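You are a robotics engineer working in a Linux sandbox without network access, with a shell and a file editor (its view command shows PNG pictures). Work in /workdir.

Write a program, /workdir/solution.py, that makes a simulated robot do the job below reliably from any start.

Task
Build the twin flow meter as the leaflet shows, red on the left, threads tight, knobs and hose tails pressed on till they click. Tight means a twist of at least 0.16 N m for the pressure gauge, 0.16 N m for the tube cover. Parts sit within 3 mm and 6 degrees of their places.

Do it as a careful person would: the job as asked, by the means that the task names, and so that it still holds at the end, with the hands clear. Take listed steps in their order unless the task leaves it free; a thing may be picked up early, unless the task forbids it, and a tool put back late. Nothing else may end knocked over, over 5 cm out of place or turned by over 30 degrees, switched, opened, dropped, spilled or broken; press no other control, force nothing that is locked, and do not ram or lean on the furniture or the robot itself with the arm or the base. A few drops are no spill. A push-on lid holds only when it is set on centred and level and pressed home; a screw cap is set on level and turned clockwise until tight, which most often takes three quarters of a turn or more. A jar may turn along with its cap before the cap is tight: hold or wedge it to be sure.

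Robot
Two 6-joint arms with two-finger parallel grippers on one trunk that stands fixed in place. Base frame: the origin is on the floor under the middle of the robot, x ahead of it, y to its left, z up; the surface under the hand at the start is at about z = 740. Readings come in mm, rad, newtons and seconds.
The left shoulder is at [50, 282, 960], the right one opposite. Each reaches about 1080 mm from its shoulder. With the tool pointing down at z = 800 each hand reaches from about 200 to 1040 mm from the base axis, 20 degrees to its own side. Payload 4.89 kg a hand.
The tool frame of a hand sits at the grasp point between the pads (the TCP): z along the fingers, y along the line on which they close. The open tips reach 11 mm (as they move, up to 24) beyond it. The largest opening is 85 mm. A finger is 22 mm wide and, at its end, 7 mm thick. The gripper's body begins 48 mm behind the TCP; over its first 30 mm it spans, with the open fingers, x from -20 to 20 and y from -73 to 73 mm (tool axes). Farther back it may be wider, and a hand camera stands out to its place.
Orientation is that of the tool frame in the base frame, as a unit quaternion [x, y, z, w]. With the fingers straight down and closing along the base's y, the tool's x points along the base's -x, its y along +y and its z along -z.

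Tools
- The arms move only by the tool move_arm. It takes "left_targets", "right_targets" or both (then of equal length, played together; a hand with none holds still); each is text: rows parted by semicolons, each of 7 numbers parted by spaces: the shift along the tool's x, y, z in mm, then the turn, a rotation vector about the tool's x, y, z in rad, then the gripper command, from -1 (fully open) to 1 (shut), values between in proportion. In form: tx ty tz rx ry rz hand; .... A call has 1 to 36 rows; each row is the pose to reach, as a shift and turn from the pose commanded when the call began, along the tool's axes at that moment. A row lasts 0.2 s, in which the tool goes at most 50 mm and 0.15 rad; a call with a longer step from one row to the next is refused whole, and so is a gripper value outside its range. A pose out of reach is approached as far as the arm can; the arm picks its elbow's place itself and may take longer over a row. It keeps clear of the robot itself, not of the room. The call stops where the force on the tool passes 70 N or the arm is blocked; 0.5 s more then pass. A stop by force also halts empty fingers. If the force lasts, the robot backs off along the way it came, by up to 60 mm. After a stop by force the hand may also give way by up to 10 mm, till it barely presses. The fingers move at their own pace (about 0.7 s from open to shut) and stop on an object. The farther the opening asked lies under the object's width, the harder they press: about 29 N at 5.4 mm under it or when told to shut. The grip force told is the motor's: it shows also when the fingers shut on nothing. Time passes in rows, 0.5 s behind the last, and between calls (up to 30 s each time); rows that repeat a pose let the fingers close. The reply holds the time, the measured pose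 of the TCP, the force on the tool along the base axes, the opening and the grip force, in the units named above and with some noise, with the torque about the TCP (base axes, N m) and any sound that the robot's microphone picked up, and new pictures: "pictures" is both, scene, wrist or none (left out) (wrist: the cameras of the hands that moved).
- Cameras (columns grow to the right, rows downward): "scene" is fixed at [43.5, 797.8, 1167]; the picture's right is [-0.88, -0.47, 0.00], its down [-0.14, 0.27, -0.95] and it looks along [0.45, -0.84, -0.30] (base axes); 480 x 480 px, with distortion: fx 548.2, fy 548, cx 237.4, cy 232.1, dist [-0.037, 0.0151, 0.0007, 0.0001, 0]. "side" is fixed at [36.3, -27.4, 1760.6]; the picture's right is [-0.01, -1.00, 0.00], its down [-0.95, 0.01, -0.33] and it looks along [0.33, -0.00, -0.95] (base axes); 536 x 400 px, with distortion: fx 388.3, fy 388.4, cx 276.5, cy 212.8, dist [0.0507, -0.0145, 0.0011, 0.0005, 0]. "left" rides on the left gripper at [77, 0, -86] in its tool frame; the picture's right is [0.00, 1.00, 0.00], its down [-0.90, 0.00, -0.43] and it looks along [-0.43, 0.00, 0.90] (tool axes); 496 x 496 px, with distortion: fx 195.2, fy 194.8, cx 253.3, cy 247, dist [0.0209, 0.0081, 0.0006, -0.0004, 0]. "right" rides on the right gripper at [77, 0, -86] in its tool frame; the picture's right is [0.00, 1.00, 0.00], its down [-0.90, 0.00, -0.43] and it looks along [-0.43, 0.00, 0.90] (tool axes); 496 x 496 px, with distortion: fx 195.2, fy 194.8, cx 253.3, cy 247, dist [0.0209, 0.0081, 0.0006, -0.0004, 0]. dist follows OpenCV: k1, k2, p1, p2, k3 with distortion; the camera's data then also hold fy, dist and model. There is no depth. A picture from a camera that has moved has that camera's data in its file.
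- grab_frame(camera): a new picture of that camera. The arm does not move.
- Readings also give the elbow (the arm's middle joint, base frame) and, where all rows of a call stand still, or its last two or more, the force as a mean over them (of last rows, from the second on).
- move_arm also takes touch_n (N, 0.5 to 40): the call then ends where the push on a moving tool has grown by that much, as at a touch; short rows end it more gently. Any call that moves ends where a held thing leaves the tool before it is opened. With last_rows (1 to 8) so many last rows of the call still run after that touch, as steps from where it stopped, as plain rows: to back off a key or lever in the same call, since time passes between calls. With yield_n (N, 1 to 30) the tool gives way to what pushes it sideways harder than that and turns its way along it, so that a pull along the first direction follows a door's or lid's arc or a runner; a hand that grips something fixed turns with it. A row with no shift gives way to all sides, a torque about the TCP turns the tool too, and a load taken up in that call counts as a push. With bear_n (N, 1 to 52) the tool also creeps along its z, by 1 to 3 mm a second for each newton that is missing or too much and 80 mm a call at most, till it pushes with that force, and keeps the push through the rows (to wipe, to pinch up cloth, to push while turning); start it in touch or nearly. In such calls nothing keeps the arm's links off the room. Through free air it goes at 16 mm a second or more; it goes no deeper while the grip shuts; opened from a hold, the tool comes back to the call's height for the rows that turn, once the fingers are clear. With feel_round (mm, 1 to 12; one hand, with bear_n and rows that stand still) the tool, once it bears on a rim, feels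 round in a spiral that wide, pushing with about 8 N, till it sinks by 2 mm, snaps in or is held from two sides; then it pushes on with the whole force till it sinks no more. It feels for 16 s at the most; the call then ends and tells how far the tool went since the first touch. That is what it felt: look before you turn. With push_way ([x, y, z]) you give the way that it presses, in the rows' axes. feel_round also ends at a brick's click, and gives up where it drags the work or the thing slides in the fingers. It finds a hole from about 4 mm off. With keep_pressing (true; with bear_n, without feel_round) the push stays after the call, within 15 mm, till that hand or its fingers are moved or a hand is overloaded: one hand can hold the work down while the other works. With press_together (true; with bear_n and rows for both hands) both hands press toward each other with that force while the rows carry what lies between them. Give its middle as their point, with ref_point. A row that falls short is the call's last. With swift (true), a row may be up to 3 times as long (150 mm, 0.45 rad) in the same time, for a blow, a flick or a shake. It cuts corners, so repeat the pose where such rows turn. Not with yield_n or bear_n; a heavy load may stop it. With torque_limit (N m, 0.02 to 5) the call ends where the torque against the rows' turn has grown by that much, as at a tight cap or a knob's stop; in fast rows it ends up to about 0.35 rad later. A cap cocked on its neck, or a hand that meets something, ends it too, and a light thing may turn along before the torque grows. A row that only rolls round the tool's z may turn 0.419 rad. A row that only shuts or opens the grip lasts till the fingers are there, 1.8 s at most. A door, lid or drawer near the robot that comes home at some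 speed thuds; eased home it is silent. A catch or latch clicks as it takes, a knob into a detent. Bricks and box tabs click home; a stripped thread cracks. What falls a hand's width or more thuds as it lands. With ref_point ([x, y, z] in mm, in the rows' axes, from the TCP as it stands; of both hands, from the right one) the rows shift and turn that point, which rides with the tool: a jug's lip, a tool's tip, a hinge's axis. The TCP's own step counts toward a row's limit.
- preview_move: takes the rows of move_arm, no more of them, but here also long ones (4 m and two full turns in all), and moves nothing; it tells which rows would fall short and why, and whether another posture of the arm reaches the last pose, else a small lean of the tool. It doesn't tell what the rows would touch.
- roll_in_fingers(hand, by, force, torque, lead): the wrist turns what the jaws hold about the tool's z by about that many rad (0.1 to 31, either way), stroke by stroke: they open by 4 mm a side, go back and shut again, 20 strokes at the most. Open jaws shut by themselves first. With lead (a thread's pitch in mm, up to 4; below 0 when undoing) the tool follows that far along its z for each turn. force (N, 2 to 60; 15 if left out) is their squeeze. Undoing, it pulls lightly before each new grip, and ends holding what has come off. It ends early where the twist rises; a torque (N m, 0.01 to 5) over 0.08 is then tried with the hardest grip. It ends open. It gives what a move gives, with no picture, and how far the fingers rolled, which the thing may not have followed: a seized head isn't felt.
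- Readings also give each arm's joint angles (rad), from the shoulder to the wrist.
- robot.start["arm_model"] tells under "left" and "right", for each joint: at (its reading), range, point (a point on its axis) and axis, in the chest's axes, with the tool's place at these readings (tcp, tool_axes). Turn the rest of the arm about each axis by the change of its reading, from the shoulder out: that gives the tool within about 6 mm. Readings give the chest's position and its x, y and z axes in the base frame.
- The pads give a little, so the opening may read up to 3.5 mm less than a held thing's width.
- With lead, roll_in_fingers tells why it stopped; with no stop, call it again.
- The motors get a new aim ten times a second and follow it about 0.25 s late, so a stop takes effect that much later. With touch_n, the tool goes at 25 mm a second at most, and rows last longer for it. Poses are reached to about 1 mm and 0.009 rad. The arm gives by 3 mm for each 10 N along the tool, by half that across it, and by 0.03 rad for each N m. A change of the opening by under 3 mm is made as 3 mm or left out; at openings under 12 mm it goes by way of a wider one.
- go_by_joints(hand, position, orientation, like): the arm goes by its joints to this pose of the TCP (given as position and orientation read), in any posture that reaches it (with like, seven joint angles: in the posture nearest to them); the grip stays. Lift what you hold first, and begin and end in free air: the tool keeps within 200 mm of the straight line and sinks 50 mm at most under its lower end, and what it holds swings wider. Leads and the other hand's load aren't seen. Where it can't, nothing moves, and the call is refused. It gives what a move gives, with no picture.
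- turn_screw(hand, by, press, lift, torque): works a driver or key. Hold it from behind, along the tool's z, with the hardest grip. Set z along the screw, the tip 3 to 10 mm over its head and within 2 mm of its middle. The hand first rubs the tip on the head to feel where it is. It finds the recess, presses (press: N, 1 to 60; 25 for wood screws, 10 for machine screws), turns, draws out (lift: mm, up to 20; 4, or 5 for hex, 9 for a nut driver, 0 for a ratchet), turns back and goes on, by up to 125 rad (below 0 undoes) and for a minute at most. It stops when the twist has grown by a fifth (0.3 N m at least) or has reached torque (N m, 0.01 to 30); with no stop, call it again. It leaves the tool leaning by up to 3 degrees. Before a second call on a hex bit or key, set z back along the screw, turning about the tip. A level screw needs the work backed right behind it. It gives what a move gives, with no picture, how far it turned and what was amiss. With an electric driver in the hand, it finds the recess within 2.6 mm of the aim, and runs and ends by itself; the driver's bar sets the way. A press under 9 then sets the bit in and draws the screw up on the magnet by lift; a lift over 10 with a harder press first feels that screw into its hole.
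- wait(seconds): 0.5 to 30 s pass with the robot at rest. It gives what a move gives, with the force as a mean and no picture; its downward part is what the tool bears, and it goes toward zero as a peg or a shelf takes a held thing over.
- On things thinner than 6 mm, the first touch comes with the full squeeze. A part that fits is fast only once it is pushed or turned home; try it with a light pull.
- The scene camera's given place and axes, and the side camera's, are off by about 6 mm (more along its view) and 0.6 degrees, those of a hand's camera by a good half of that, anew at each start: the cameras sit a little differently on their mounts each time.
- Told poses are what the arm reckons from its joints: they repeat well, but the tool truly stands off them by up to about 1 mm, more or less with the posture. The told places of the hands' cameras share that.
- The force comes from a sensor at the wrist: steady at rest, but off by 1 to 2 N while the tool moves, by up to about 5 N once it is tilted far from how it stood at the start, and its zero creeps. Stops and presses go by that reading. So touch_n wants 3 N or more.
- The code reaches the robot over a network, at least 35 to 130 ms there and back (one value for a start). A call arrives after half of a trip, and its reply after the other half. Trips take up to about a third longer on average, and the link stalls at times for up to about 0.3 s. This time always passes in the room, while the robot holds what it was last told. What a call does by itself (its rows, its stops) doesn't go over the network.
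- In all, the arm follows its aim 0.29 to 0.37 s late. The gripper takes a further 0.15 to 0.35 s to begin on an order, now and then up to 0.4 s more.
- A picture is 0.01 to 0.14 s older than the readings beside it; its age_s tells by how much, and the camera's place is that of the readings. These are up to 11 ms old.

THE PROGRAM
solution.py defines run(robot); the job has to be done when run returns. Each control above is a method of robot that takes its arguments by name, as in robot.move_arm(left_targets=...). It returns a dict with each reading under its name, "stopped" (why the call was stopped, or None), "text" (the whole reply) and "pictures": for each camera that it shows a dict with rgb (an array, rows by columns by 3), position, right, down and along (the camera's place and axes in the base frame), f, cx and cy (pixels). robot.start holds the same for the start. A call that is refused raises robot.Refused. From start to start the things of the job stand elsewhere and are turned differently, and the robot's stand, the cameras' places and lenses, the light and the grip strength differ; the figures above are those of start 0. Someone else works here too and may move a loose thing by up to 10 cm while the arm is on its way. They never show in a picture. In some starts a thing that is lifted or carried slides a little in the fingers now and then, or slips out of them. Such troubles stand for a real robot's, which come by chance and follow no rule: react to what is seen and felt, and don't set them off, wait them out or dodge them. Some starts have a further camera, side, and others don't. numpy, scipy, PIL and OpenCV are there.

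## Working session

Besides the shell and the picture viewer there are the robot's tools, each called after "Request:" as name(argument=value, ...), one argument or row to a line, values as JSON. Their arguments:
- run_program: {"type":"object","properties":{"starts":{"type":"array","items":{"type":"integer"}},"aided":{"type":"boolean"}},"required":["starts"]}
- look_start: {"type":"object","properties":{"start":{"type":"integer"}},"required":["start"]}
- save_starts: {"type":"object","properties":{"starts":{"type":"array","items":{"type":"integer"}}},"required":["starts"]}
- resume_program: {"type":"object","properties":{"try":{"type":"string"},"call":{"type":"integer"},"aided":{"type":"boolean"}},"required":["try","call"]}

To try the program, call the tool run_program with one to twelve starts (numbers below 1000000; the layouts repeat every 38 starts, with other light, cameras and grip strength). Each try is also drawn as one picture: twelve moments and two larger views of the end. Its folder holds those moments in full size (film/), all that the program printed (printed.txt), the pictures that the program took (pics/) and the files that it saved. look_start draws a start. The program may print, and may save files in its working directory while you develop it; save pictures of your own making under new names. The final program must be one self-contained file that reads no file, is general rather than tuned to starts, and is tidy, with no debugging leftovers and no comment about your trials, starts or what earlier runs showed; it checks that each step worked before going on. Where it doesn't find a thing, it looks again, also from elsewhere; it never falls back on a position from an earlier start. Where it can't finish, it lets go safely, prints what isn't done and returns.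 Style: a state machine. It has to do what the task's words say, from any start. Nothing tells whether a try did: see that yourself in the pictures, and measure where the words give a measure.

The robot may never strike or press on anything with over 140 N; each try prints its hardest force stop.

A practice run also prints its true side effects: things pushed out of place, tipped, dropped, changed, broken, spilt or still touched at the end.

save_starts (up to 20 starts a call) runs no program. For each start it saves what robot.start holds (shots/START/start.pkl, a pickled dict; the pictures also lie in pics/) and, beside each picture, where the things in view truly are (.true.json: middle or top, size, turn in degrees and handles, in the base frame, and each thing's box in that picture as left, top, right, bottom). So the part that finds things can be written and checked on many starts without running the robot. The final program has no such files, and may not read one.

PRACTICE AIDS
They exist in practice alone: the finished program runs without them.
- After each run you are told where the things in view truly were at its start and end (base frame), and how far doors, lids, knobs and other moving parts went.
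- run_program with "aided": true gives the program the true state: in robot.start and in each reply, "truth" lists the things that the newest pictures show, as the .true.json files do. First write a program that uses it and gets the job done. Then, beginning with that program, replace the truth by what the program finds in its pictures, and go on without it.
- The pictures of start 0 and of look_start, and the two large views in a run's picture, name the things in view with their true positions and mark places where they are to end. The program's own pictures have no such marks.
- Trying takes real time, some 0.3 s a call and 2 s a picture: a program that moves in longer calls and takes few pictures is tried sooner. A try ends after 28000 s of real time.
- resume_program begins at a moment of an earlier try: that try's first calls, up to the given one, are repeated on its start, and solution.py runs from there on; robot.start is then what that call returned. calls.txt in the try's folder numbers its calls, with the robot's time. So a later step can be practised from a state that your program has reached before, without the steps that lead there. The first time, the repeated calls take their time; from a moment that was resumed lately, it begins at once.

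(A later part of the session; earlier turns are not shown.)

```bash
cd /workdir; grep -n "TROUBLE" runs/028_start3*/log.txt | head -20; n=$(grep -n TROUBLE runs/028_start328/log.txt | head -1 | cut -d: -f1); sed -n "$((n-32)),$((n+14))p" runs/028_start328/log.txt | cut -c1-260
```

```text
runs/028_start324/log.txt:160:  TROUBLE the fingers did not shut on the hose tail
runs/028_start325/log.txt:257:  TROUBLE the part slipped out of the fingers
runs/028_start326/log.txt:151:  TROUBLE the hose tail is not where it was
runs/028_start328/log.txt:77:  TROUBLE the part slipped out of the fingers
runs/028_start328/log.txt:112:  TROUBLE found no green knob that can be taken
runs/028_start328/log.txt:138:  TROUBLE found no green knob that can be taken
runs/028_start328/log.txt:164:  TROUBLE found no green knob that can be taken
runs/028_start328/log.txt:196:  TROUBLE found no green knob that can be taken
runs/028_start328/log.txt:222:  TROUBLE found no green knob that can be taken
runs/028_start328/log.txt:248:  TROUBLE found no green knob that can be taken
runs/028_start328/log.txt:280:  TROUBLE found no green knob that can be taken
runs/028_start328/log.txt:306:  TROUBLE found no green knob that can be taken
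runs/028_start328/log.txt:332:  TROUBLE found no green knob that can be taken
runs/028_start328/log.txt:364:  TROUBLE found no green knob that can be taken
runs/028_start328/log.txt:390:  TROUBLE found no green knob that can be taken
runs/028_start328/log.txt:416:  TROUBLE found no green knob that can be taken
runs/028_start328/log.txt:448:  TROUBLE found no green knob that can be taken
runs/028_start328/log.txt:474:  TROUBLE found no green knob that can be taken
    #55 79.8 l1 [213.9, -200.3, 812.8] w36.7 F[0.0, 0.0, 0.0] Tz0.00 
    #56 82.0 l8 [220.5, -199.4, 775.8] w36.7 F[0.0, -0.0, 1.0] Tz0.02 {'touch_n': 4.0}
    #57 83.3 l1 [220.4, -199.7, 775.0] w26.9 F[0.0, 0.0, 1.0] Tz0.00 
    #58 84.5 l3 [220.5, -200.1, 804.7] w26.9 F[0.0, -0.0, 0.0] Tz-0.03 
SEAT left red knob #58 t84 pic25 left
    #60 88.2 l14 [295.4, 0.7, 845.7] w26.9 F[-1.0, 0.0, -0.0] Tz0.07 
  block [320.5, -51.0, 0.0] q0.60
  load no truth
    #62 89.2 l1 [294.9, -0.7, 840.6] w26.9 F[-1.0, -0.0, -0.0] Tz0.06 
    #63 90.7 l7 [295.3, -0.7, 835.2] w26.9 F[-1.0, 0.0, -0.0] Tz0.04 {'touch_n': 4.0} stopped in row 5 (left hand): touch
    #64 92.1 l6 [294.9, -0.7, 831.5] w26.9 F[-1.0, 1.0, -0.0] Tz0.06 {'touch_n': 8.0} stopped in row 4 (left hand): touch
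PRESS left red knob #64 t92 pic26 left
    #65 94.7 l14 [295.3, 0.5, 823.1] w26.9 F[-3.0, 5.0, -1.0] Tz0.02 {'touch_n': 26.0} heard: snap stopped in row 11 (left hand): touch
RELEASE left red knob #65 t95 pic26 left
    #66 96.8 l1 [295.3, 0.6, 823.1] w39.3 F[-1.0, -0.0, -0.0] Tz0.05 
    #67 98.0 l3 [295.0, -1.0, 857.7] w39.3 F[-1.0, -0.0, -0.0] Tz0.05 
CHECK left red knob #67 t98 pic26 left
    #68 99.7 l2 [292.5, -6.0, 887.9] w85.2 F[0.0, -0.0, 0.0] Tz0.00 
  block [320.0, -50.8, -0.0] q0.88
  seated True no truth
CHOOSE right green knob #69 t100 pic27 left
  chose left SEAT c17 tilt12 w27+10 [-95.0, 163.0, -30.0]
INSPECT right green knob #70 t100 pic27 left
    #72 103.2 l3 [215.4, 39.1, 899.3] w36.4 F[0.0, -1.0, 0.0] Tz-0.01 
    #75 104.4 l2 [147.1, 95.2, 900.3] w36.4 F[0.0, -1.0, 1.0] Tz0.01 
    #77 106.1 l5 [212.8, 116.2, 811.1] w36.4 F[0.0, -0.0, 1.0] Tz0.01 
  seen q0.93 no truth SEAT c19 tilt7 w27+10
PICK right green knob #79 t106 pic30 left
    #80 107.9 l1 [219.9, 117.6, 813.5] w36.4 F[0.0, -0.0, 0.0] Tz-0.01 
    #81 110.1 l8 [221.8, 114.0, 774.7] w36.4 F[0.0, -0.0, 0.0] Tz0.00 {'touch_n': 4.0}
    #82 111.6 l1 [222.7, 114.5, 774.6] w27.2 F[-0.0, -0.0, 1.0] Tz0.00 
    #83 112.8 l3 [221.9, 114.9, 805.0] w0.0 F[-0.0, -0.0, -0.0] Tz-0.01  stopped in row 3 (left hand): the held thing left the tool
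  TROUBLE the part slipped out of the fingers
RECOVER right green knob #83 t113 pic30 left
    #85 115.6 l1 [221.8, 114.9, 804.9] w12.1 F[0.0, -0.0, 0.0] Tz-0.02 
    #86 116.9 r1 [610.3, -245.5, 1073.9] w12.1 F[0.0, -0.0, -0.0] Tz-0.02 
    #87 118.3 l4 [219.4, 118.6, 844.5] w12.1 F[-0.0, -0.0, 0.0] Tz-0.01 
    #88 120.0 l5 [218.9, 118.8, 901.2] w12.1 F[-0.0, -0.0, 0.0] Tz0.01 
FIND_BLOCK right green knob #88 t120 pic30 left
    #89 122.6 l10 [430.4, 149.5, 1049.8] w85.2 F[0.0, -0.0, 0.0] Tz-0.01 
    #89 122.6 r10 [430.2, -150.2, 1050.0] w85.2 F[0.0, 0.0, -0.0] Tz-0.01 
SURVEY right green knob #91 t123 pic32 left
    #92 124.3 l3 [336.1, 230.7, 945.2] w85.2 F[0.0, 0.0, 0.0] Tz0.01 
    #92 124.3 r3 [335.4, -70.4, 946.0] w85.2 F[0.0, -0.0, 0.0] Tz-0.01 
    #95 125.7 l3 [335.5, 119.1, 945.6] w85.2 F[0.0, 0.0, 0.0] Tz0.00 
    #95 125.7 r3 [335.2, -180.6, 944.9] w85.2 F[0.0, -0.0, 0.0] Tz0.00 
    #98 127.1 l3 [335.2, 9.4, 946.0] w85.2 F[-0.0, 0.0, 0.0] Tz0.00 
```

```bash
cd /workdir; cat src/c_arms.py; sed -n 215,345p src/h_job.py
```

```text
# --------------------------------------------------------------------------
# Arms and grippers
# --------------------------------------------------------------------------

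FULLY_OPEN = 85.0
ARM_BASE = np.array([60.0, 420.0, 960.0])
UPPER_ARM, FOREARM, WRIST_OFFSET, WRIST_LINK, TOOL_LENGTH = 425.0, 392.0, 134.0, 100.0, 242.0
ROLL_LIMIT = 2.9
BASE_KEEP_OUT = 290.0
HOUSING_RADIUS = 55.0
PAD_HALF_WIDTH = 11.0
CAMERA_PLACE = np.array([77.0, 0, -86])
BODY_BOXES = [((-20, 20), (-30, 30), (-95, -48)),      # the palm
              ((-40, 40), (-40, 40), (-290, -90)),     # the gripper's body and the wrist
              ((38, 95), (-17, 17), (-122, -78)),      # the camera on its arm
              ((-56, -20), (-19, 19), (-122, -77))]    # the box opposite to it


def tip_length(gap):
    """How far the finger tips reach beyond the TCP at this opening."""
    return math.sqrt(57.5 ** 2 - (37 - (85.3 - min(gap, FULLY_OPEN)) / 2) ** 2) - 33


def finger_boxes(gap):
    """Pads and links of both fingers, as x, y and z ranges in the tool frame."""
    half, end = gap / 2, tip_length(gap)
    boxes = [((-PAD_HALF_WIDTH, PAD_HALF_WIDTH), (half, half + 7.5), (end - 37.5, end)),
             ((-8, 8), (half, half + 14), (end - 30, end - 6)),
             ((-13.5, 13.5), (half, half + 16), (end - 45, end - 30)),
             ((-13.5, 13.5), (half, half + 26), (end - 60, end - 42)),
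             ((-20, 20), (half, max(half + 31, 64)), (-95, end - 58))]
    return boxes + [(x, (-y[1], -y[0]), z) for x, y, z in boxes]


@cache
def hand_points(gap):
    """Points on those surfaces of gripper and camera that can meet something, in the tool frame."""
    points = []
    for box in finger_boxes(gap) + BODY_BOXES:
        spacing = 6 if box[2][1] > -25 else 14
        grid = lattice(*(np.linspace(a, b, max(2, round((b - a) / spacing) + 1)) for a, b in box))
        points += [grid[:, :, -1].reshape(-1, 3), grid[[0, -1]][:, [0, -1], :-1].reshape(-1, 3)]
    return np.vstack(points)


@cache
def tip_points(gap):
    points = hand_points(gap)
    return points[points[:, 2] == points[:, 2].max()]


def hand_distance(pose, gap, points):
    local = pose.to_local(points)
    return np.min([box_distance(local, *zip(*box)) for box in finger_boxes(gap) + BODY_BOXES], axis=0)


class Hand:
    """One arm: its newest readings, its camera's calibration and what it holds."""

    def __init__(self, name, side):
        self.name, self.side = name, side
        self.mirror = np.array([1, side, 1])
        self.gap = FULLY_OPEN
        self.mount = np.zeros(6)
        self.casts = []
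        self.load = None

    def read(self, reply):
        axes = Rotation.from_quat(reply[self.name + "_orientation"]).as_matrix()
        self.pose = self.commanded = Pose(np.array(reply[self.name + "_position"], float), axes)
        self.width = reply[self.name + "_width"]
        self.force = np.array(reply[self.name + "_contact_force"], float)
        self.torque = np.array(reply[self.name + "_wrist_torque"], float)

    def wrist(self, place, z):
        """Wrist centre from the arm's base, pitch axis and wrist axis, mirrored onto the left arm."""
        centre = (place - TOOL_LENGTH * z) * self.mirror - ARM_BASE
        pan = -math.atan2(centre[1], centre[0]) - math.asin(min(1, WRIST_OFFSET / norm(centre[:2])))
        pitch_axis = np.array([math.sin(pan), math.cos(pan), 0])
        return centre, pitch_axis, unit(np.cross(z * self.mirror, pitch_axis))

    def roll(self, pose):
        """The last joint's angle at this pose."""
        wrist_axis = self.wrist(pose.place, pose.axes[:, 2])[2]
        x, z = pose.axes[:, 0] * self.mirror, pose.axes[:, 2] * self.mirror
        return math.atan2(x @ np.cross(z, wrist_axis), -x @ wrist_axis)

    def rolled(self, place, z, roll):
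        """The pose at this place and direction with the last joint at that angle."""
        wrist_axis = self.wrist(place, z)[2]
        x = math.sin(roll) * np.cross(z * self.mirror, wrist_axis) - math.cos(roll) * wrist_axis
        return Pose(place, frame(z, x * self.mirror))

    def wrist_points(self, pose):
        """Middles of the three wrist housings in the base frame."""
        centre, pitch_axis, wrist_axis = self.wrist(pose.place, pose.axes[:, 2])
        second = centre - WRIST_LINK * wrist_axis
        return (np.array([centre, second, second + WRIST_OFFSET * pitch_axis]) + ARM_BASE) * self.mirror

    def turn_in_store(self):
        """How far the last joint can still turn clockwise."""
        return self.roll(self.pose) * self.side + ROLL_LIMIT

    def reaches(self, pose):
        centre, pitch_axis, wrist_axis = self.wrist(pose.place, pose.axes[:, 2])
        span = norm(centre - WRIST_LINK * wrist_axis + WRIST_OFFSET * pitch_axis)
        nearest = min(norm(centre[:2]), norm((pose.place * self.mirror - ARM_BASE)[:2]))
        return (nearest > BASE_KEEP_OUT and 170 < span < UPPER_ARM + FOREARM - 25
                and abs(pose.axes[:, 2] * self.mirror @ pitch_axis) < 0.95 and abs(self.roll(pose)) < ROLL_LIMIT)

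    def line(self, start, goal, step, twist):
        """Poses from start to goal, at most step and twist apart, with the last joint turning evenly."""
        rolls = self.roll(start), self.roll(goal)
        count = max(1, math.ceil(norm(goal.place - start.place) / step))
        while True:
            poses = [self.rolled(start.place + t * (goal.place - start.place),
                                 unit(start.axes[:, 2] + t * (goal.axes[:, 2] - start.axes[:, 2])),
                                 rolls[0] + t * (rolls[1] - rolls[0])) for t in np.linspace(0, 1, count + 1)]
            turns = Rotation.from_matrix([pose.axes for pose in poses])
            largest = (turns[:-1].inv() * turns[1:]).magnitude().max()
            if largest <= twist:
                return poses[1:]
            count = max(count + 1, math.ceil(count * largest / twist))

    def rows(self, path):
        """The text for move_arm of a path of poses and openings."""
        rows, last = [], np.zeros(3)
        for pose, gap in path:
            twist = Rotation.from_matrix(self.commanded.axes.T @ pose.axes).as_rotvec()
            last = twist + unit(twist) * math.tau * round((last - twist) @ unit(twist) / math.tau)
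            numbers = [*self.commanded.to_local(pose.place), *last, np.clip(1 - 2 * gap / FULLY_OPEN, -1, 1)]
            rows.append(" ".join(f"{number:.4f}" for number in numbers))
        return ";".join(rows)

    def hang(self, axes):
        """How far gripper, camera and load hang under the TCP at this orientation."""
        lowest = (hand_points(round(self.width)) @ axes[2]).min()
        if self.load:
            ends = self.load.foot + np.outer([0, self.load.kind.length], self.load.axis)
            lowest = min(lowest, (ends @ axes[2]).min() - self.load.kind.radius * norm((axes @ self.load.axis)[:2]))
        return -lowest


class Arms:
    """Moves the two hands and takes their pictures."""

    def __init__(self, robot):
        self.robot = robot
        self.left, self.right = self.hands = Hand("left", 1), Hand("right", -1)
        self.clicks = 0
        self.read(robot.start)

    def read(self, reply):
        self.reply = reply
        self.clicks += sum(line.startswith("heard") and ("snap" in line or "click" in line)
                           for line in reply.get("text", "").splitlines())
        for hand in self.hands:
            hand.read(reply)

    def other(self, hand):
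        return self.right if hand is self.left else self.left

    def play(self, paths, **options):
        """Runs paths of poses and openings; tells whether a stop that was asked for ended them."""
        length = max(map(len, paths.values()))
        paths = {hand: path + path[-1:] * (length - len(path)) for hand, path in paths.items()}
        for first in range(0, length, 36):
            pieces = {hand: path[first:first + 36] for hand, path in paths.items()}
            targets = {hand.name + "_targets": hand.rows(piece) for hand, piece in pieces.items()}
            try:
                self.read(self.robot.move_arm(**targets, **options))
            except self.robot.Refused as refusal:
                raise Trouble(f"a move was refused: {refusal}")
            stopped = self.reply["stopped"]
            for hand, piece in pieces.items():
                goal, hand.gap = piece[-1]
                held_back = norm(hand.force) > 6 and 1.2 < norm(goal.place - hand.pose.place) < 12
                if held_back and not stopped and "bear_n" not in options:
                    hand.commanded = goal
            if "out of reach" in self.reply["text"]:
                raise Trouble("a pose was out of reach")
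            if stopped and "left the tool" in stopped:
                raise Lost("the part slipped out of the fingers")
            if stopped and {"touch_n", "torque_limit", "feel_round"} & set(options):
                return True
            if stopped:
                raise Trouble(stopped)
        return False

    def glide(self, hand, goal, gap=None, step=45, twist=0.14, **options):
        """A straight move of one hand at an easy pace."""
        gap = hand.gap if gap is None else gap
        return self.play({hand: [(pose, gap) for pose in hand.line(hand.pose, goal, step, twist)]}, **options)

    def swing(self, hand, goal, gap):
        """A swift straight move of an empty hand, for when it has to turn a long way."""
        self.play({hand: [(pose, gap) for pose in hand.line(hand.pose, goal, 50, 0.4) + [goal]]}, swift=True)
        if norm(goal.place - hand.pose.place) > 0.8:
            self.glide(hand, goal)

    def grip(self, hand, gap):
        self.play({hand: [(hand.pose, gap)]})

    def twist(self, hand, angle, lead=0, **options):
        """Turns the tool clockwise about its own axis, going forward by the lead for each rad."""
        start, angles = hand.commanded, np.linspace(0, angle, math.ceil(abs(angle) / 0.41) + 1)[1:]
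        poses = [Pose(start.backed(-lead * angle).place, start.axes @ turn(UP * angle)) for angle in angles]
        return self.play({hand: [(pose, hand.gap) for pose in poses]}, **options)

    def route(self, hand, goal, floor, gap=None):
        """A path that rises till all of the hand is above the floor, crosses over, and comes down on the goal."""
        def lifted(pose):
            return pose.shifted(UP * max(0, floor + hand.hang(pose.axes) - pose.place[2]))

        start, end = lifted(hand.pose), lifted(goal)
        across, upright, twist = (45, 40, 0.25) if hand.load else (95, 60, 0.38)
        poses = [lifted(pose) for pose in hand.line(start, end, across, twist)]
        if end.place[2] > goal.place[2] + 1:
            poses += [end] + hand.line(end, goal, upright, twist)
        path = [(pose, hand.gap if gap is None else gap) for pose in poses + [goal]]
        if start.place[2] > hand.pose.place[2] + 1:
            path = [(pose, hand.gap) for pose in hand.line(hand.pose, start, upright, twist) + [start]] + path
        return path

    def travel(self, routes):
        """Runs routes swiftly; of two hands, the second waits till the first is out of its way."""
        if len(routes) == 2:
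            (_, leading), (follower, path) = routes.items()
            for _ in leading:
                pairs = zip(leading + leading[-1:] * len(path), path + path[-1:] * len(leading))
                if min(norm((a.place - b.place)[:2]) for (a, _), (b, _) in pairs) > 260:
                    break
                path = [(follower.pose, follower.gap)] + path
            routes = {**routes, follower: path}
        self.play(routes, swift=True)

    def falls_short(self, hand, path):
        """Asks the robot whether it could follow a path."""
        every = math.ceil(len(path) / 36)
        try:
            reply = self.robot.preview_move(**{hand.name + "_targets": hand.rows(path[::-every][::-1])})
        except self.robot.Refused:
            return True
        return "fall short" in reply["text"]

    def wait(self, seconds):
        self.read(self.robot.wait(seconds=seconds))

    def look(self, hand):
        return View(hand, self.robot.grab_frame(camera=hand.name)["pictures"][hand.name])


        self.bench.find_parts(self.views, [step.kind for step in self.steps])
        self.bench.map_clutter(self.views)
        self.lost = False
        return State.CHOOSE

    def locate_block(self, view):
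        """Brings the block's pose up to date from a close view."""
        start, height = block_state(self.bench.block), self.bench.block.place[2]
        fit = fit_edges([view], block_outline, start, (3, 3, 0.01, 2), (5, 3, 2, 1.5))
        if fit.quality < 0.7:
            starts = start + lattice((-8, 0, 8), (-8, 0, 8), [0]).reshape(-1, 3) @ np.eye(3, 4)
            starts = [*starts, [*search_block(view, height).state[:2], height, start[3]]]
            wide = max((refit_block(view, start) for start in starts), key=lambda fit: fit.quality)
            fit = wide if wide.quality > max(fit.quality + 0.1, 0.65) else fit
        if fit.quality < 0.5:
            raise Lost("the block is not where it was")
        self.bench.block = block_pose(fit.state)

    # ---- fetching a part

    def free_grasps(self, bench, hand, part):
        for grasp in itertools.islice(ranked_grasps(bench, hand, part), 400):
            if not any(hand is other and angle_between(grasp.pose.axes, axes) < 0.2
                       for other, axes in self.progress.shunned):
                yield grasp

    def shun(self, hand, grasp):
        self.progress.shunned += ((hand, grasp.pose.axes),)

    def plan(self, hand, part):
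        """The best grasp that the arm can get to, if there is one."""
        for grasp in itertools.islice(self.free_grasps(self.bench, hand, part), 15):
            self.make_way(hand, grasp.pose.place)
            if self.reachable(hand, grasp.pose.backed(grasp.standoff), grasp.pose):
                return grasp
            self.shun(hand, grasp)
        return None

    def offers(self, bench, parts):
        """What it costs each hand to take each of these parts, the cheapest first."""
        offers = []
        for part, hand in itertools.product(parts, self.arms.hands):
            if grasp := next(self.free_grasps(bench, hand, part), None):
                across = max(-part.middle[1] * hand.side, 0)
                offers.append(Offer(grasp.cost + 0.03 * across + 2 * (hand is not self.hand), part, hand))
        return sorted(offers, key=lambda offer: offer.cost)

    def obstacles(self, parts, cost):
        """Offers for the loose part whose removal would ease the taking of these parts most, if that pays."""
        best, least = [], cost - 15
        for other in self.bench.loose:
            if near := [part for part in parts if other not in parts and other.distance(part.middle) < 100]:
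                eased, offers = self.offers(self.bench.without(other), near), self.offers(self.bench, [other])
                if eased and offers and (total := eased[0].cost + 0.3 * offers[0].cost) < least:
                    best, least = offers, total
        return best

    def choose(self):
        """Settles on the part, the hand and the grasp for the next step, or on a part to be cleared away first."""
        if not self.steps:
            return State.FINISH
        if self.lost:
            return State.FIND_BLOCK
        parts = [part for part in self.bench.loose if part.kind is self.step.kind]
        offers = self.offers(self.bench, parts)
        cost = offers[0].cost if offers else math.inf
        if cost > EASY_GRASP and self.progress.cleared < 3:
            offers = self.obstacles(parts, cost) + offers
        for _, part, hand in offers:
            if grasp := self.plan(hand, part):
                self.part, self.hand, self.grasp = part, hand, grasp
                return State.INSPECT
        self.progress.shunned = ()
        raise Lost(f"found no {self.step.kind.name} that can be taken")

    def inspect(self):
        """Looks at the part from both sides and from just above the grasp."""
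        hand, grasp, fresh = self.hand, self.grasp, []
        axes = frame(-UP, grasp.pose.axes[:, 0])
        above = np.array([*self.part.middle[:2], self.floor() + 25])
        solids = self.bench.solids(above)
        lookouts = [Pose(above + axes @ offset, axes) for offset in
                    ((-25, 70, 0), (-25, -70, 0), (-80, 0, 0), (30, 40, 0), (30, -40, 0), (-30, 0, 0))]
        for pose in lookouts:
            if (len(fresh) < 2 and arm_strain(self.bench, hand, pose) < math.inf
                    and crowding(solids, pose.to_base(hand_points(round(grasp.gap)))) < 3 and self.reachable(hand, pose)):
                self.send({hand: pose}, grasp.gap)
                fresh.append(self.arms.look(hand))
        part = self.part
        if not fresh or quality_of(fit_part(part, fresh), fresh) > 0.7 * part.kind.least_quality:
            self.send({hand: grasp.pose.backed(grasp.standoff)}, grasp.gap)
            self.part = self.bench.look_closer(part, fresh + [self.arms.look(hand)])
        if self.part in (part, None):
            self.bench.refute(part)
            raise Lost(f"the {part.kind.name} is not where it was")
        self.grasp = self.plan(hand, self.part)
        if self.grasp and self.grasp.purpose is Purpose.PASS_ON and self.part.kind is FILTER:
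            self.peer()
            self.grasp = self.plan(hand, self.part)
        return State.PICK if self.grasp else State.CHOOSE

    def peer(self):
        """Takes very close looks at a lying filter, whose foot is told from its top only by a chamfer."""
        evidence = 0
        for pose in itertools.islice(peering_poses(self.bench, self.hand, self.part.middle), 6):
            if abs(evidence) < 0.15 and self.reachable(self.hand, pose):
                self.bring(pose, 0)
                view = self.arms.look(self.hand)
                seen = fit_part(self.part, [view], (3, 3, 1), (1, 10))
                evidence += sharpness(seen, view) - sharpness(seen.flipped(), view)
        if evidence < 0:
            self.part.turn_round()

    def close_on(self, part, width):
        """Shuts the fingers, and makes sure that they hold something of that width."""
        hand = self.hand
        self.arms.grip(hand, 0)
        if not -4 < hand.width - width < 3:
            self.arms.grip(hand, width + 10)
            raise Lost(f"the fingers did not shut on the {part.kind.name}")
        load = part.held_in(hand.pose)
        if abs(load.axis[1]) < 0.7:
            axis = unit(load.axis * [1, 0, 1])
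            load = Part(part.kind, load.middle * [1, 0, 1] - axis * part.kind.length / 2, axis)
        hand.load = load
        self.progress.misses = 0

    def holds(self, hand):
        return hand.load is not None and hand.width > 3

    def reach_in(self, grasp):
```

```bash
cd /workdir; sed -n "140,175p" runs/028_start324/log.txt | cut -c1-220; grep -n "found \[" runs/028_start324/log.txt | cut -c1-900; echo ......; sed -n "135,156p" runs/028_start326/log.txt | cut -c1-220;  grep -n "found \[" runs/028_start326/log.txt | cut -c1-900
```

```text
    #140 190.5 l1 [494.8, 198.9, 776.6] w46.0 F[-1.0, 0.0, 1.0] Tz0.05 
    #141 191.9 l3 [494.0, 198.2, 806.1] w46.0 F[-1.0, 0.0, -0.0] Tz0.03 
SET_DOWN right hose tail #141 t192 pic40 left
    #143 195.0 l10 [481.4, 98.5, 881.0] w46.0 F[-0.0, 0.0, 0.0] Tz0.03 
    #144 199.8 l20 [479.8, 99.3, 785.2] w46.0 F[-0.0, 0.0, -0.0] Tz0.01 {'touch_n': 8.0}
    #145 201.5 l5 [480.1, 98.3, 775.9] w46.0 F[-0.0, -0.0, 1.0] Tz0.02 {'touch_n': 4.0} stopped in row 5 (left hand): touch
    #146 202.9 l1 [480.1, 98.3, 775.9] w58.0 F[-0.0, 0.0, 0.0] Tz0.02 
    #147 204.3 l3 [479.9, 98.4, 810.9] w58.0 F[-0.0, 0.0, -0.0] Tz-0.01 
CHOOSE right hose tail #147 t204 pic40 left
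  chose left MOVE c63 tilt15 w17+10 [110.0, 55.0, -27.0]
INSPECT right hose tail #148 t204 pic40 left
    #150 209.2 l9 [504.3, 174.1, 900.4] w28.0 F[-0.0, -0.0, -0.0] Tz0.01 
    #153 210.8 l3 [504.2, 34.5, 899.7] w28.0 F[-0.0, 1.0, -0.0] Tz0.01 
    #155 212.7 l5 [465.7, 104.5, 812.2] w28.0 F[-0.0, -0.0, 2.0] Tz0.02 
  seen q0.63 no truth MOVE c66 tilt15 w17+10
PICK right hose tail #157 t213 pic43 left
    #158 215.0 l1 [465.4, 108.1, 812.3] w28.0 F[-0.0, -0.0, 1.0] Tz0.02 
    #159 217.1 l7 [474.0, 107.2, 780.3] w28.0 F[-0.0, -0.0, 1.0] Tz0.03 {'touch_n': 4.0}
    #160 218.7 l1 [473.5, 106.9, 787.1] w10.0 F[-6.0, 2.0, 17.0] Tz-0.02 
    #161 220.4 l1 [473.6, 106.7, 788.6] w28.0 F[-1.0, 0.0, 5.0] Tz0.00 
  TROUBLE the fingers did not shut on the hose tail
RECOVER right hose tail #161 t220 pic43 left
    #163 223.6 l4 [463.7, 107.1, 825.9] w28.0 F[-0.0, 0.0, 1.0] Tz0.00 
    #164 225.8 l7 [463.3, 107.1, 900.7] w28.0 F[-0.0, -0.0, 1.0] Tz-0.01 
FIND_BLOCK right hose tail #164 t226 pic43 left
    #165 227.7 l6 [430.0, 150.4, 1050.3] w85.2 F[-0.0, -0.0, -0.0] Tz0.02 
    #165 227.7 r6 [429.1, -149.7, 1049.1] w85.2 F[0.0, 0.0, -0.0] Tz-0.01 
SURVEY right hose tail #167 t228 pic45 left
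    #168 229.8 l4 [385.5, 329.7, 946.0] w85.2 F[-0.0, -0.0, -0.0] Tz0.01 
    #168 229.8 r4 [384.2, 29.5, 946.0] w85.2 F[0.0, 0.0, -0.0] Tz0.00 
    #171 231.5 l3 [384.8, 218.8, 946.1] w85.2 F[-0.0, 0.0, -0.0] Tz0.01 
    #171 231.5 r3 [384.6, -81.2, 945.7] w85.2 F[0.0, 0.0, -0.0] Tz-0.02 
    #174 233.1 l3 [383.7, 109.8, 946.3] w85.2 F[-0.0, 0.0, 0.0] Tz0.01 
    #174 233.1 r3 [385.1, -189.9, 945.8] w85.2 F[0.0, 0.0, -0.0] Tz-0.01 
    #177 234.8 l3 [385.4, -0.7, 945.4] w85.2 F[-0.0, 0.0, 0.0] Tz0.00 
    #177 234.8 r3 [383.9, -300.9, 946.2] w85.2 F[0.0, -0.0, 0.0] Tz-0.01 
35:  block [369.6, 49.4, 785.8, -0.1] found [('gauge', [117.0, -55.0, -15.0], 0, 0.75), ('tube cover', [121.0, -175.0, 16.0], 0, 0.41), ('tube cover', [6.0, 218.0, -22.0], 93, 0.62), ('red knob', [-29.0, -148.0, -27.0], 0, 0.95), ('green knob', [-51.0, 149.0, -27.0], 0, 0.96), ('flow tube', [128.0, -110.0, 7.0], 0, 0.73), ('flow tube', [128.0, 110.0, 7.0], 0, 0.71), ('hose tail', [126.0, 151.0, -27.0], 90, 0.67), ('hose tail', [42.0, -218.0, -31.0], 91, 0.66), ('filter', [-91.0, 30.0, -37.0], 0, 0.78), ('red float', [46.0, -135.0, -27.0], 0, 0.79), ('green float', [-92.0, 202.0, -37.0], 0, 0.92)]
193:  block [369.1, 49.2, 785.8, 0.1] found [('gauge', [117.0, -55.0, -15.0], 0, 0.79), ('tube cover', [6.0, 217.0, -22.0], 93, 0.63), ('tube cover', [120.0, -175.0, 16.0], 0, 0.39), ('flow tube', [128.0, 110.0, 7.0], 0, 0.69), ('flow tube', [129.0, -110.0, 7.0], 0, 0.68), ('hose tail', [115.0, 37.0, -27.0], 90, 0.61), ('filter', [-91.0, 30.0, -37.0], 0, 0.85), ('red float', [45.0, -135.0, -27.0], 0, 0.76), ('green float', [-92.0, 202.0, -37.0], 0, 0.95)]
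......
PICK right hose tail #135 t171 pic40 right
    #136 172.4 r1 [314.9, -234.1, 833.0] w45.9 F[-0.0, 0.0, 1.0] Tz0.01 
    #137 175.2 r11 [317.8, -232.4, 781.9] w45.9 F[-0.0, 0.0, 0.0] Tz0.01 {'touch_n': 4.0}
    #138 177.0 r1 [317.8, -232.4, 782.1] w35.6 F[-1.0, 0.0, 0.0] Tz0.01 
    #139 178.3 r3 [317.2, -232.7, 811.9] w35.6 F[-0.0, 0.0, -0.0] Tz-0.01 
SET_DOWN right hose tail #139 t178 pic40 right
    #141 181.6 r12 [409.8, -103.6, 887.1] w35.6 F[0.0, 0.0, -0.0] Tz0.02 
    #142 186.0 r19 [408.7, -104.1, 793.1] w35.6 F[0.0, 0.0, 0.0] Tz0.02 {'touch_n': 8.0}
    #143 187.7 r6 [408.9, -103.8, 783.5] w35.6 F[0.0, 0.0, 1.0] Tz0.00 {'touch_n': 4.0} stopped in row 6 (right hand): touch
    #144 188.8 r1 [409.5, -104.4, 783.4] w47.1 F[-0.0, 0.0, 0.0] Tz0.00 
    #145 190.0 r3 [409.3, -104.7, 818.2] w47.1 F[0.0, 1.0, -0.0] Tz-0.01 
CHOOSE right hose tail #145 t190 pic40 right
  chose right PASS_ON c36 tilt0 w17+10 [32.0, -168.0, -27.0]
INSPECT right hose tail #146 t190 pic40 right
    #148 192.6 r8 [369.8, -146.1, 900.1] w27.6 F[0.0, 1.0, 0.0] Tz0.00 
    #151 194.0 r3 [380.7, -286.6, 900.0] w27.6 F[0.0, 0.0, 0.0] Tz-0.01 
  TROUBLE the hose tail is not where it was
RECOVER right hose tail #152 t194 pic42 right
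    #154 197.1 r4 [381.6, -287.1, 939.9] w27.6 F[0.0, 1.0, 0.0] Tz-0.01 
FIND_BLOCK right hose tail #154 t197 pic42 right
    #155 198.9 l6 [429.8, 150.2, 1050.4] w85.2 F[0.0, -1.0, -0.0] Tz0.00 
    #155 198.9 r6 [430.2, -150.1, 1049.7] w84.9 F[0.0, -0.0, 0.0] Tz0.00 
35:  block [318.7, -51.0, 785.8, 0.0] found [('gauge', [12.0, 193.0, -15.0], 0, 0.78), ('tube cover', [-20.0, -192.0, -18.0], 93, 0.69), ('tube cover', [120.0, 175.0, 16.0], 0, 0.46), ('red knob', [-98.0, -229.0, -32.0], 23, 0.94), ('green knob', [-67.0, 159.0, -27.0], 0, 0.97), ('flow tube', [128.0, 110.0, 7.0], 0, 0.73), ('flow tube', [128.0, -110.0, 7.0], 0, 0.65), ('hose tail', [84.0, 71.0, -27.0], 90, 0.7), ('hose tail', [32.0, -168.0, -27.0], 90, 0.52), ('filter', [134.0, -60.0, -27.0], 0, 0.69), ('red float', [-75.0, -110.0, -27.0], 0, 0.74), ('green float', [-97.0, 211.0, -37.0], 0, 0.92)]
181:  block [319.3, -51.5, 785.8, 0.0] found [('gauge', [12.0, 193.0, -15.0], 0, 0.74), ('tube cover', [88.0, -75.0, -17.0], 90, 0.63), ('tube cover', [120.0, 175.0, 16.0], 0, 0.46), ('flow tube', [127.0, 111.0, 7.0], 0, 0.7), ('flow tube', [128.0, -110.0, 7.0], 0, 0.69), ('hose tail', [32.0, -151.0, -27.0], 90, 0.69), ('filter', [134.0, -60.0, -27.0], 0, 0.72), ('red float', [-75.0, -110.0, -27.0], 0, 0.8), ('green float', [-97.0, 212.0, -37.0], 0, 0.9)]
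```

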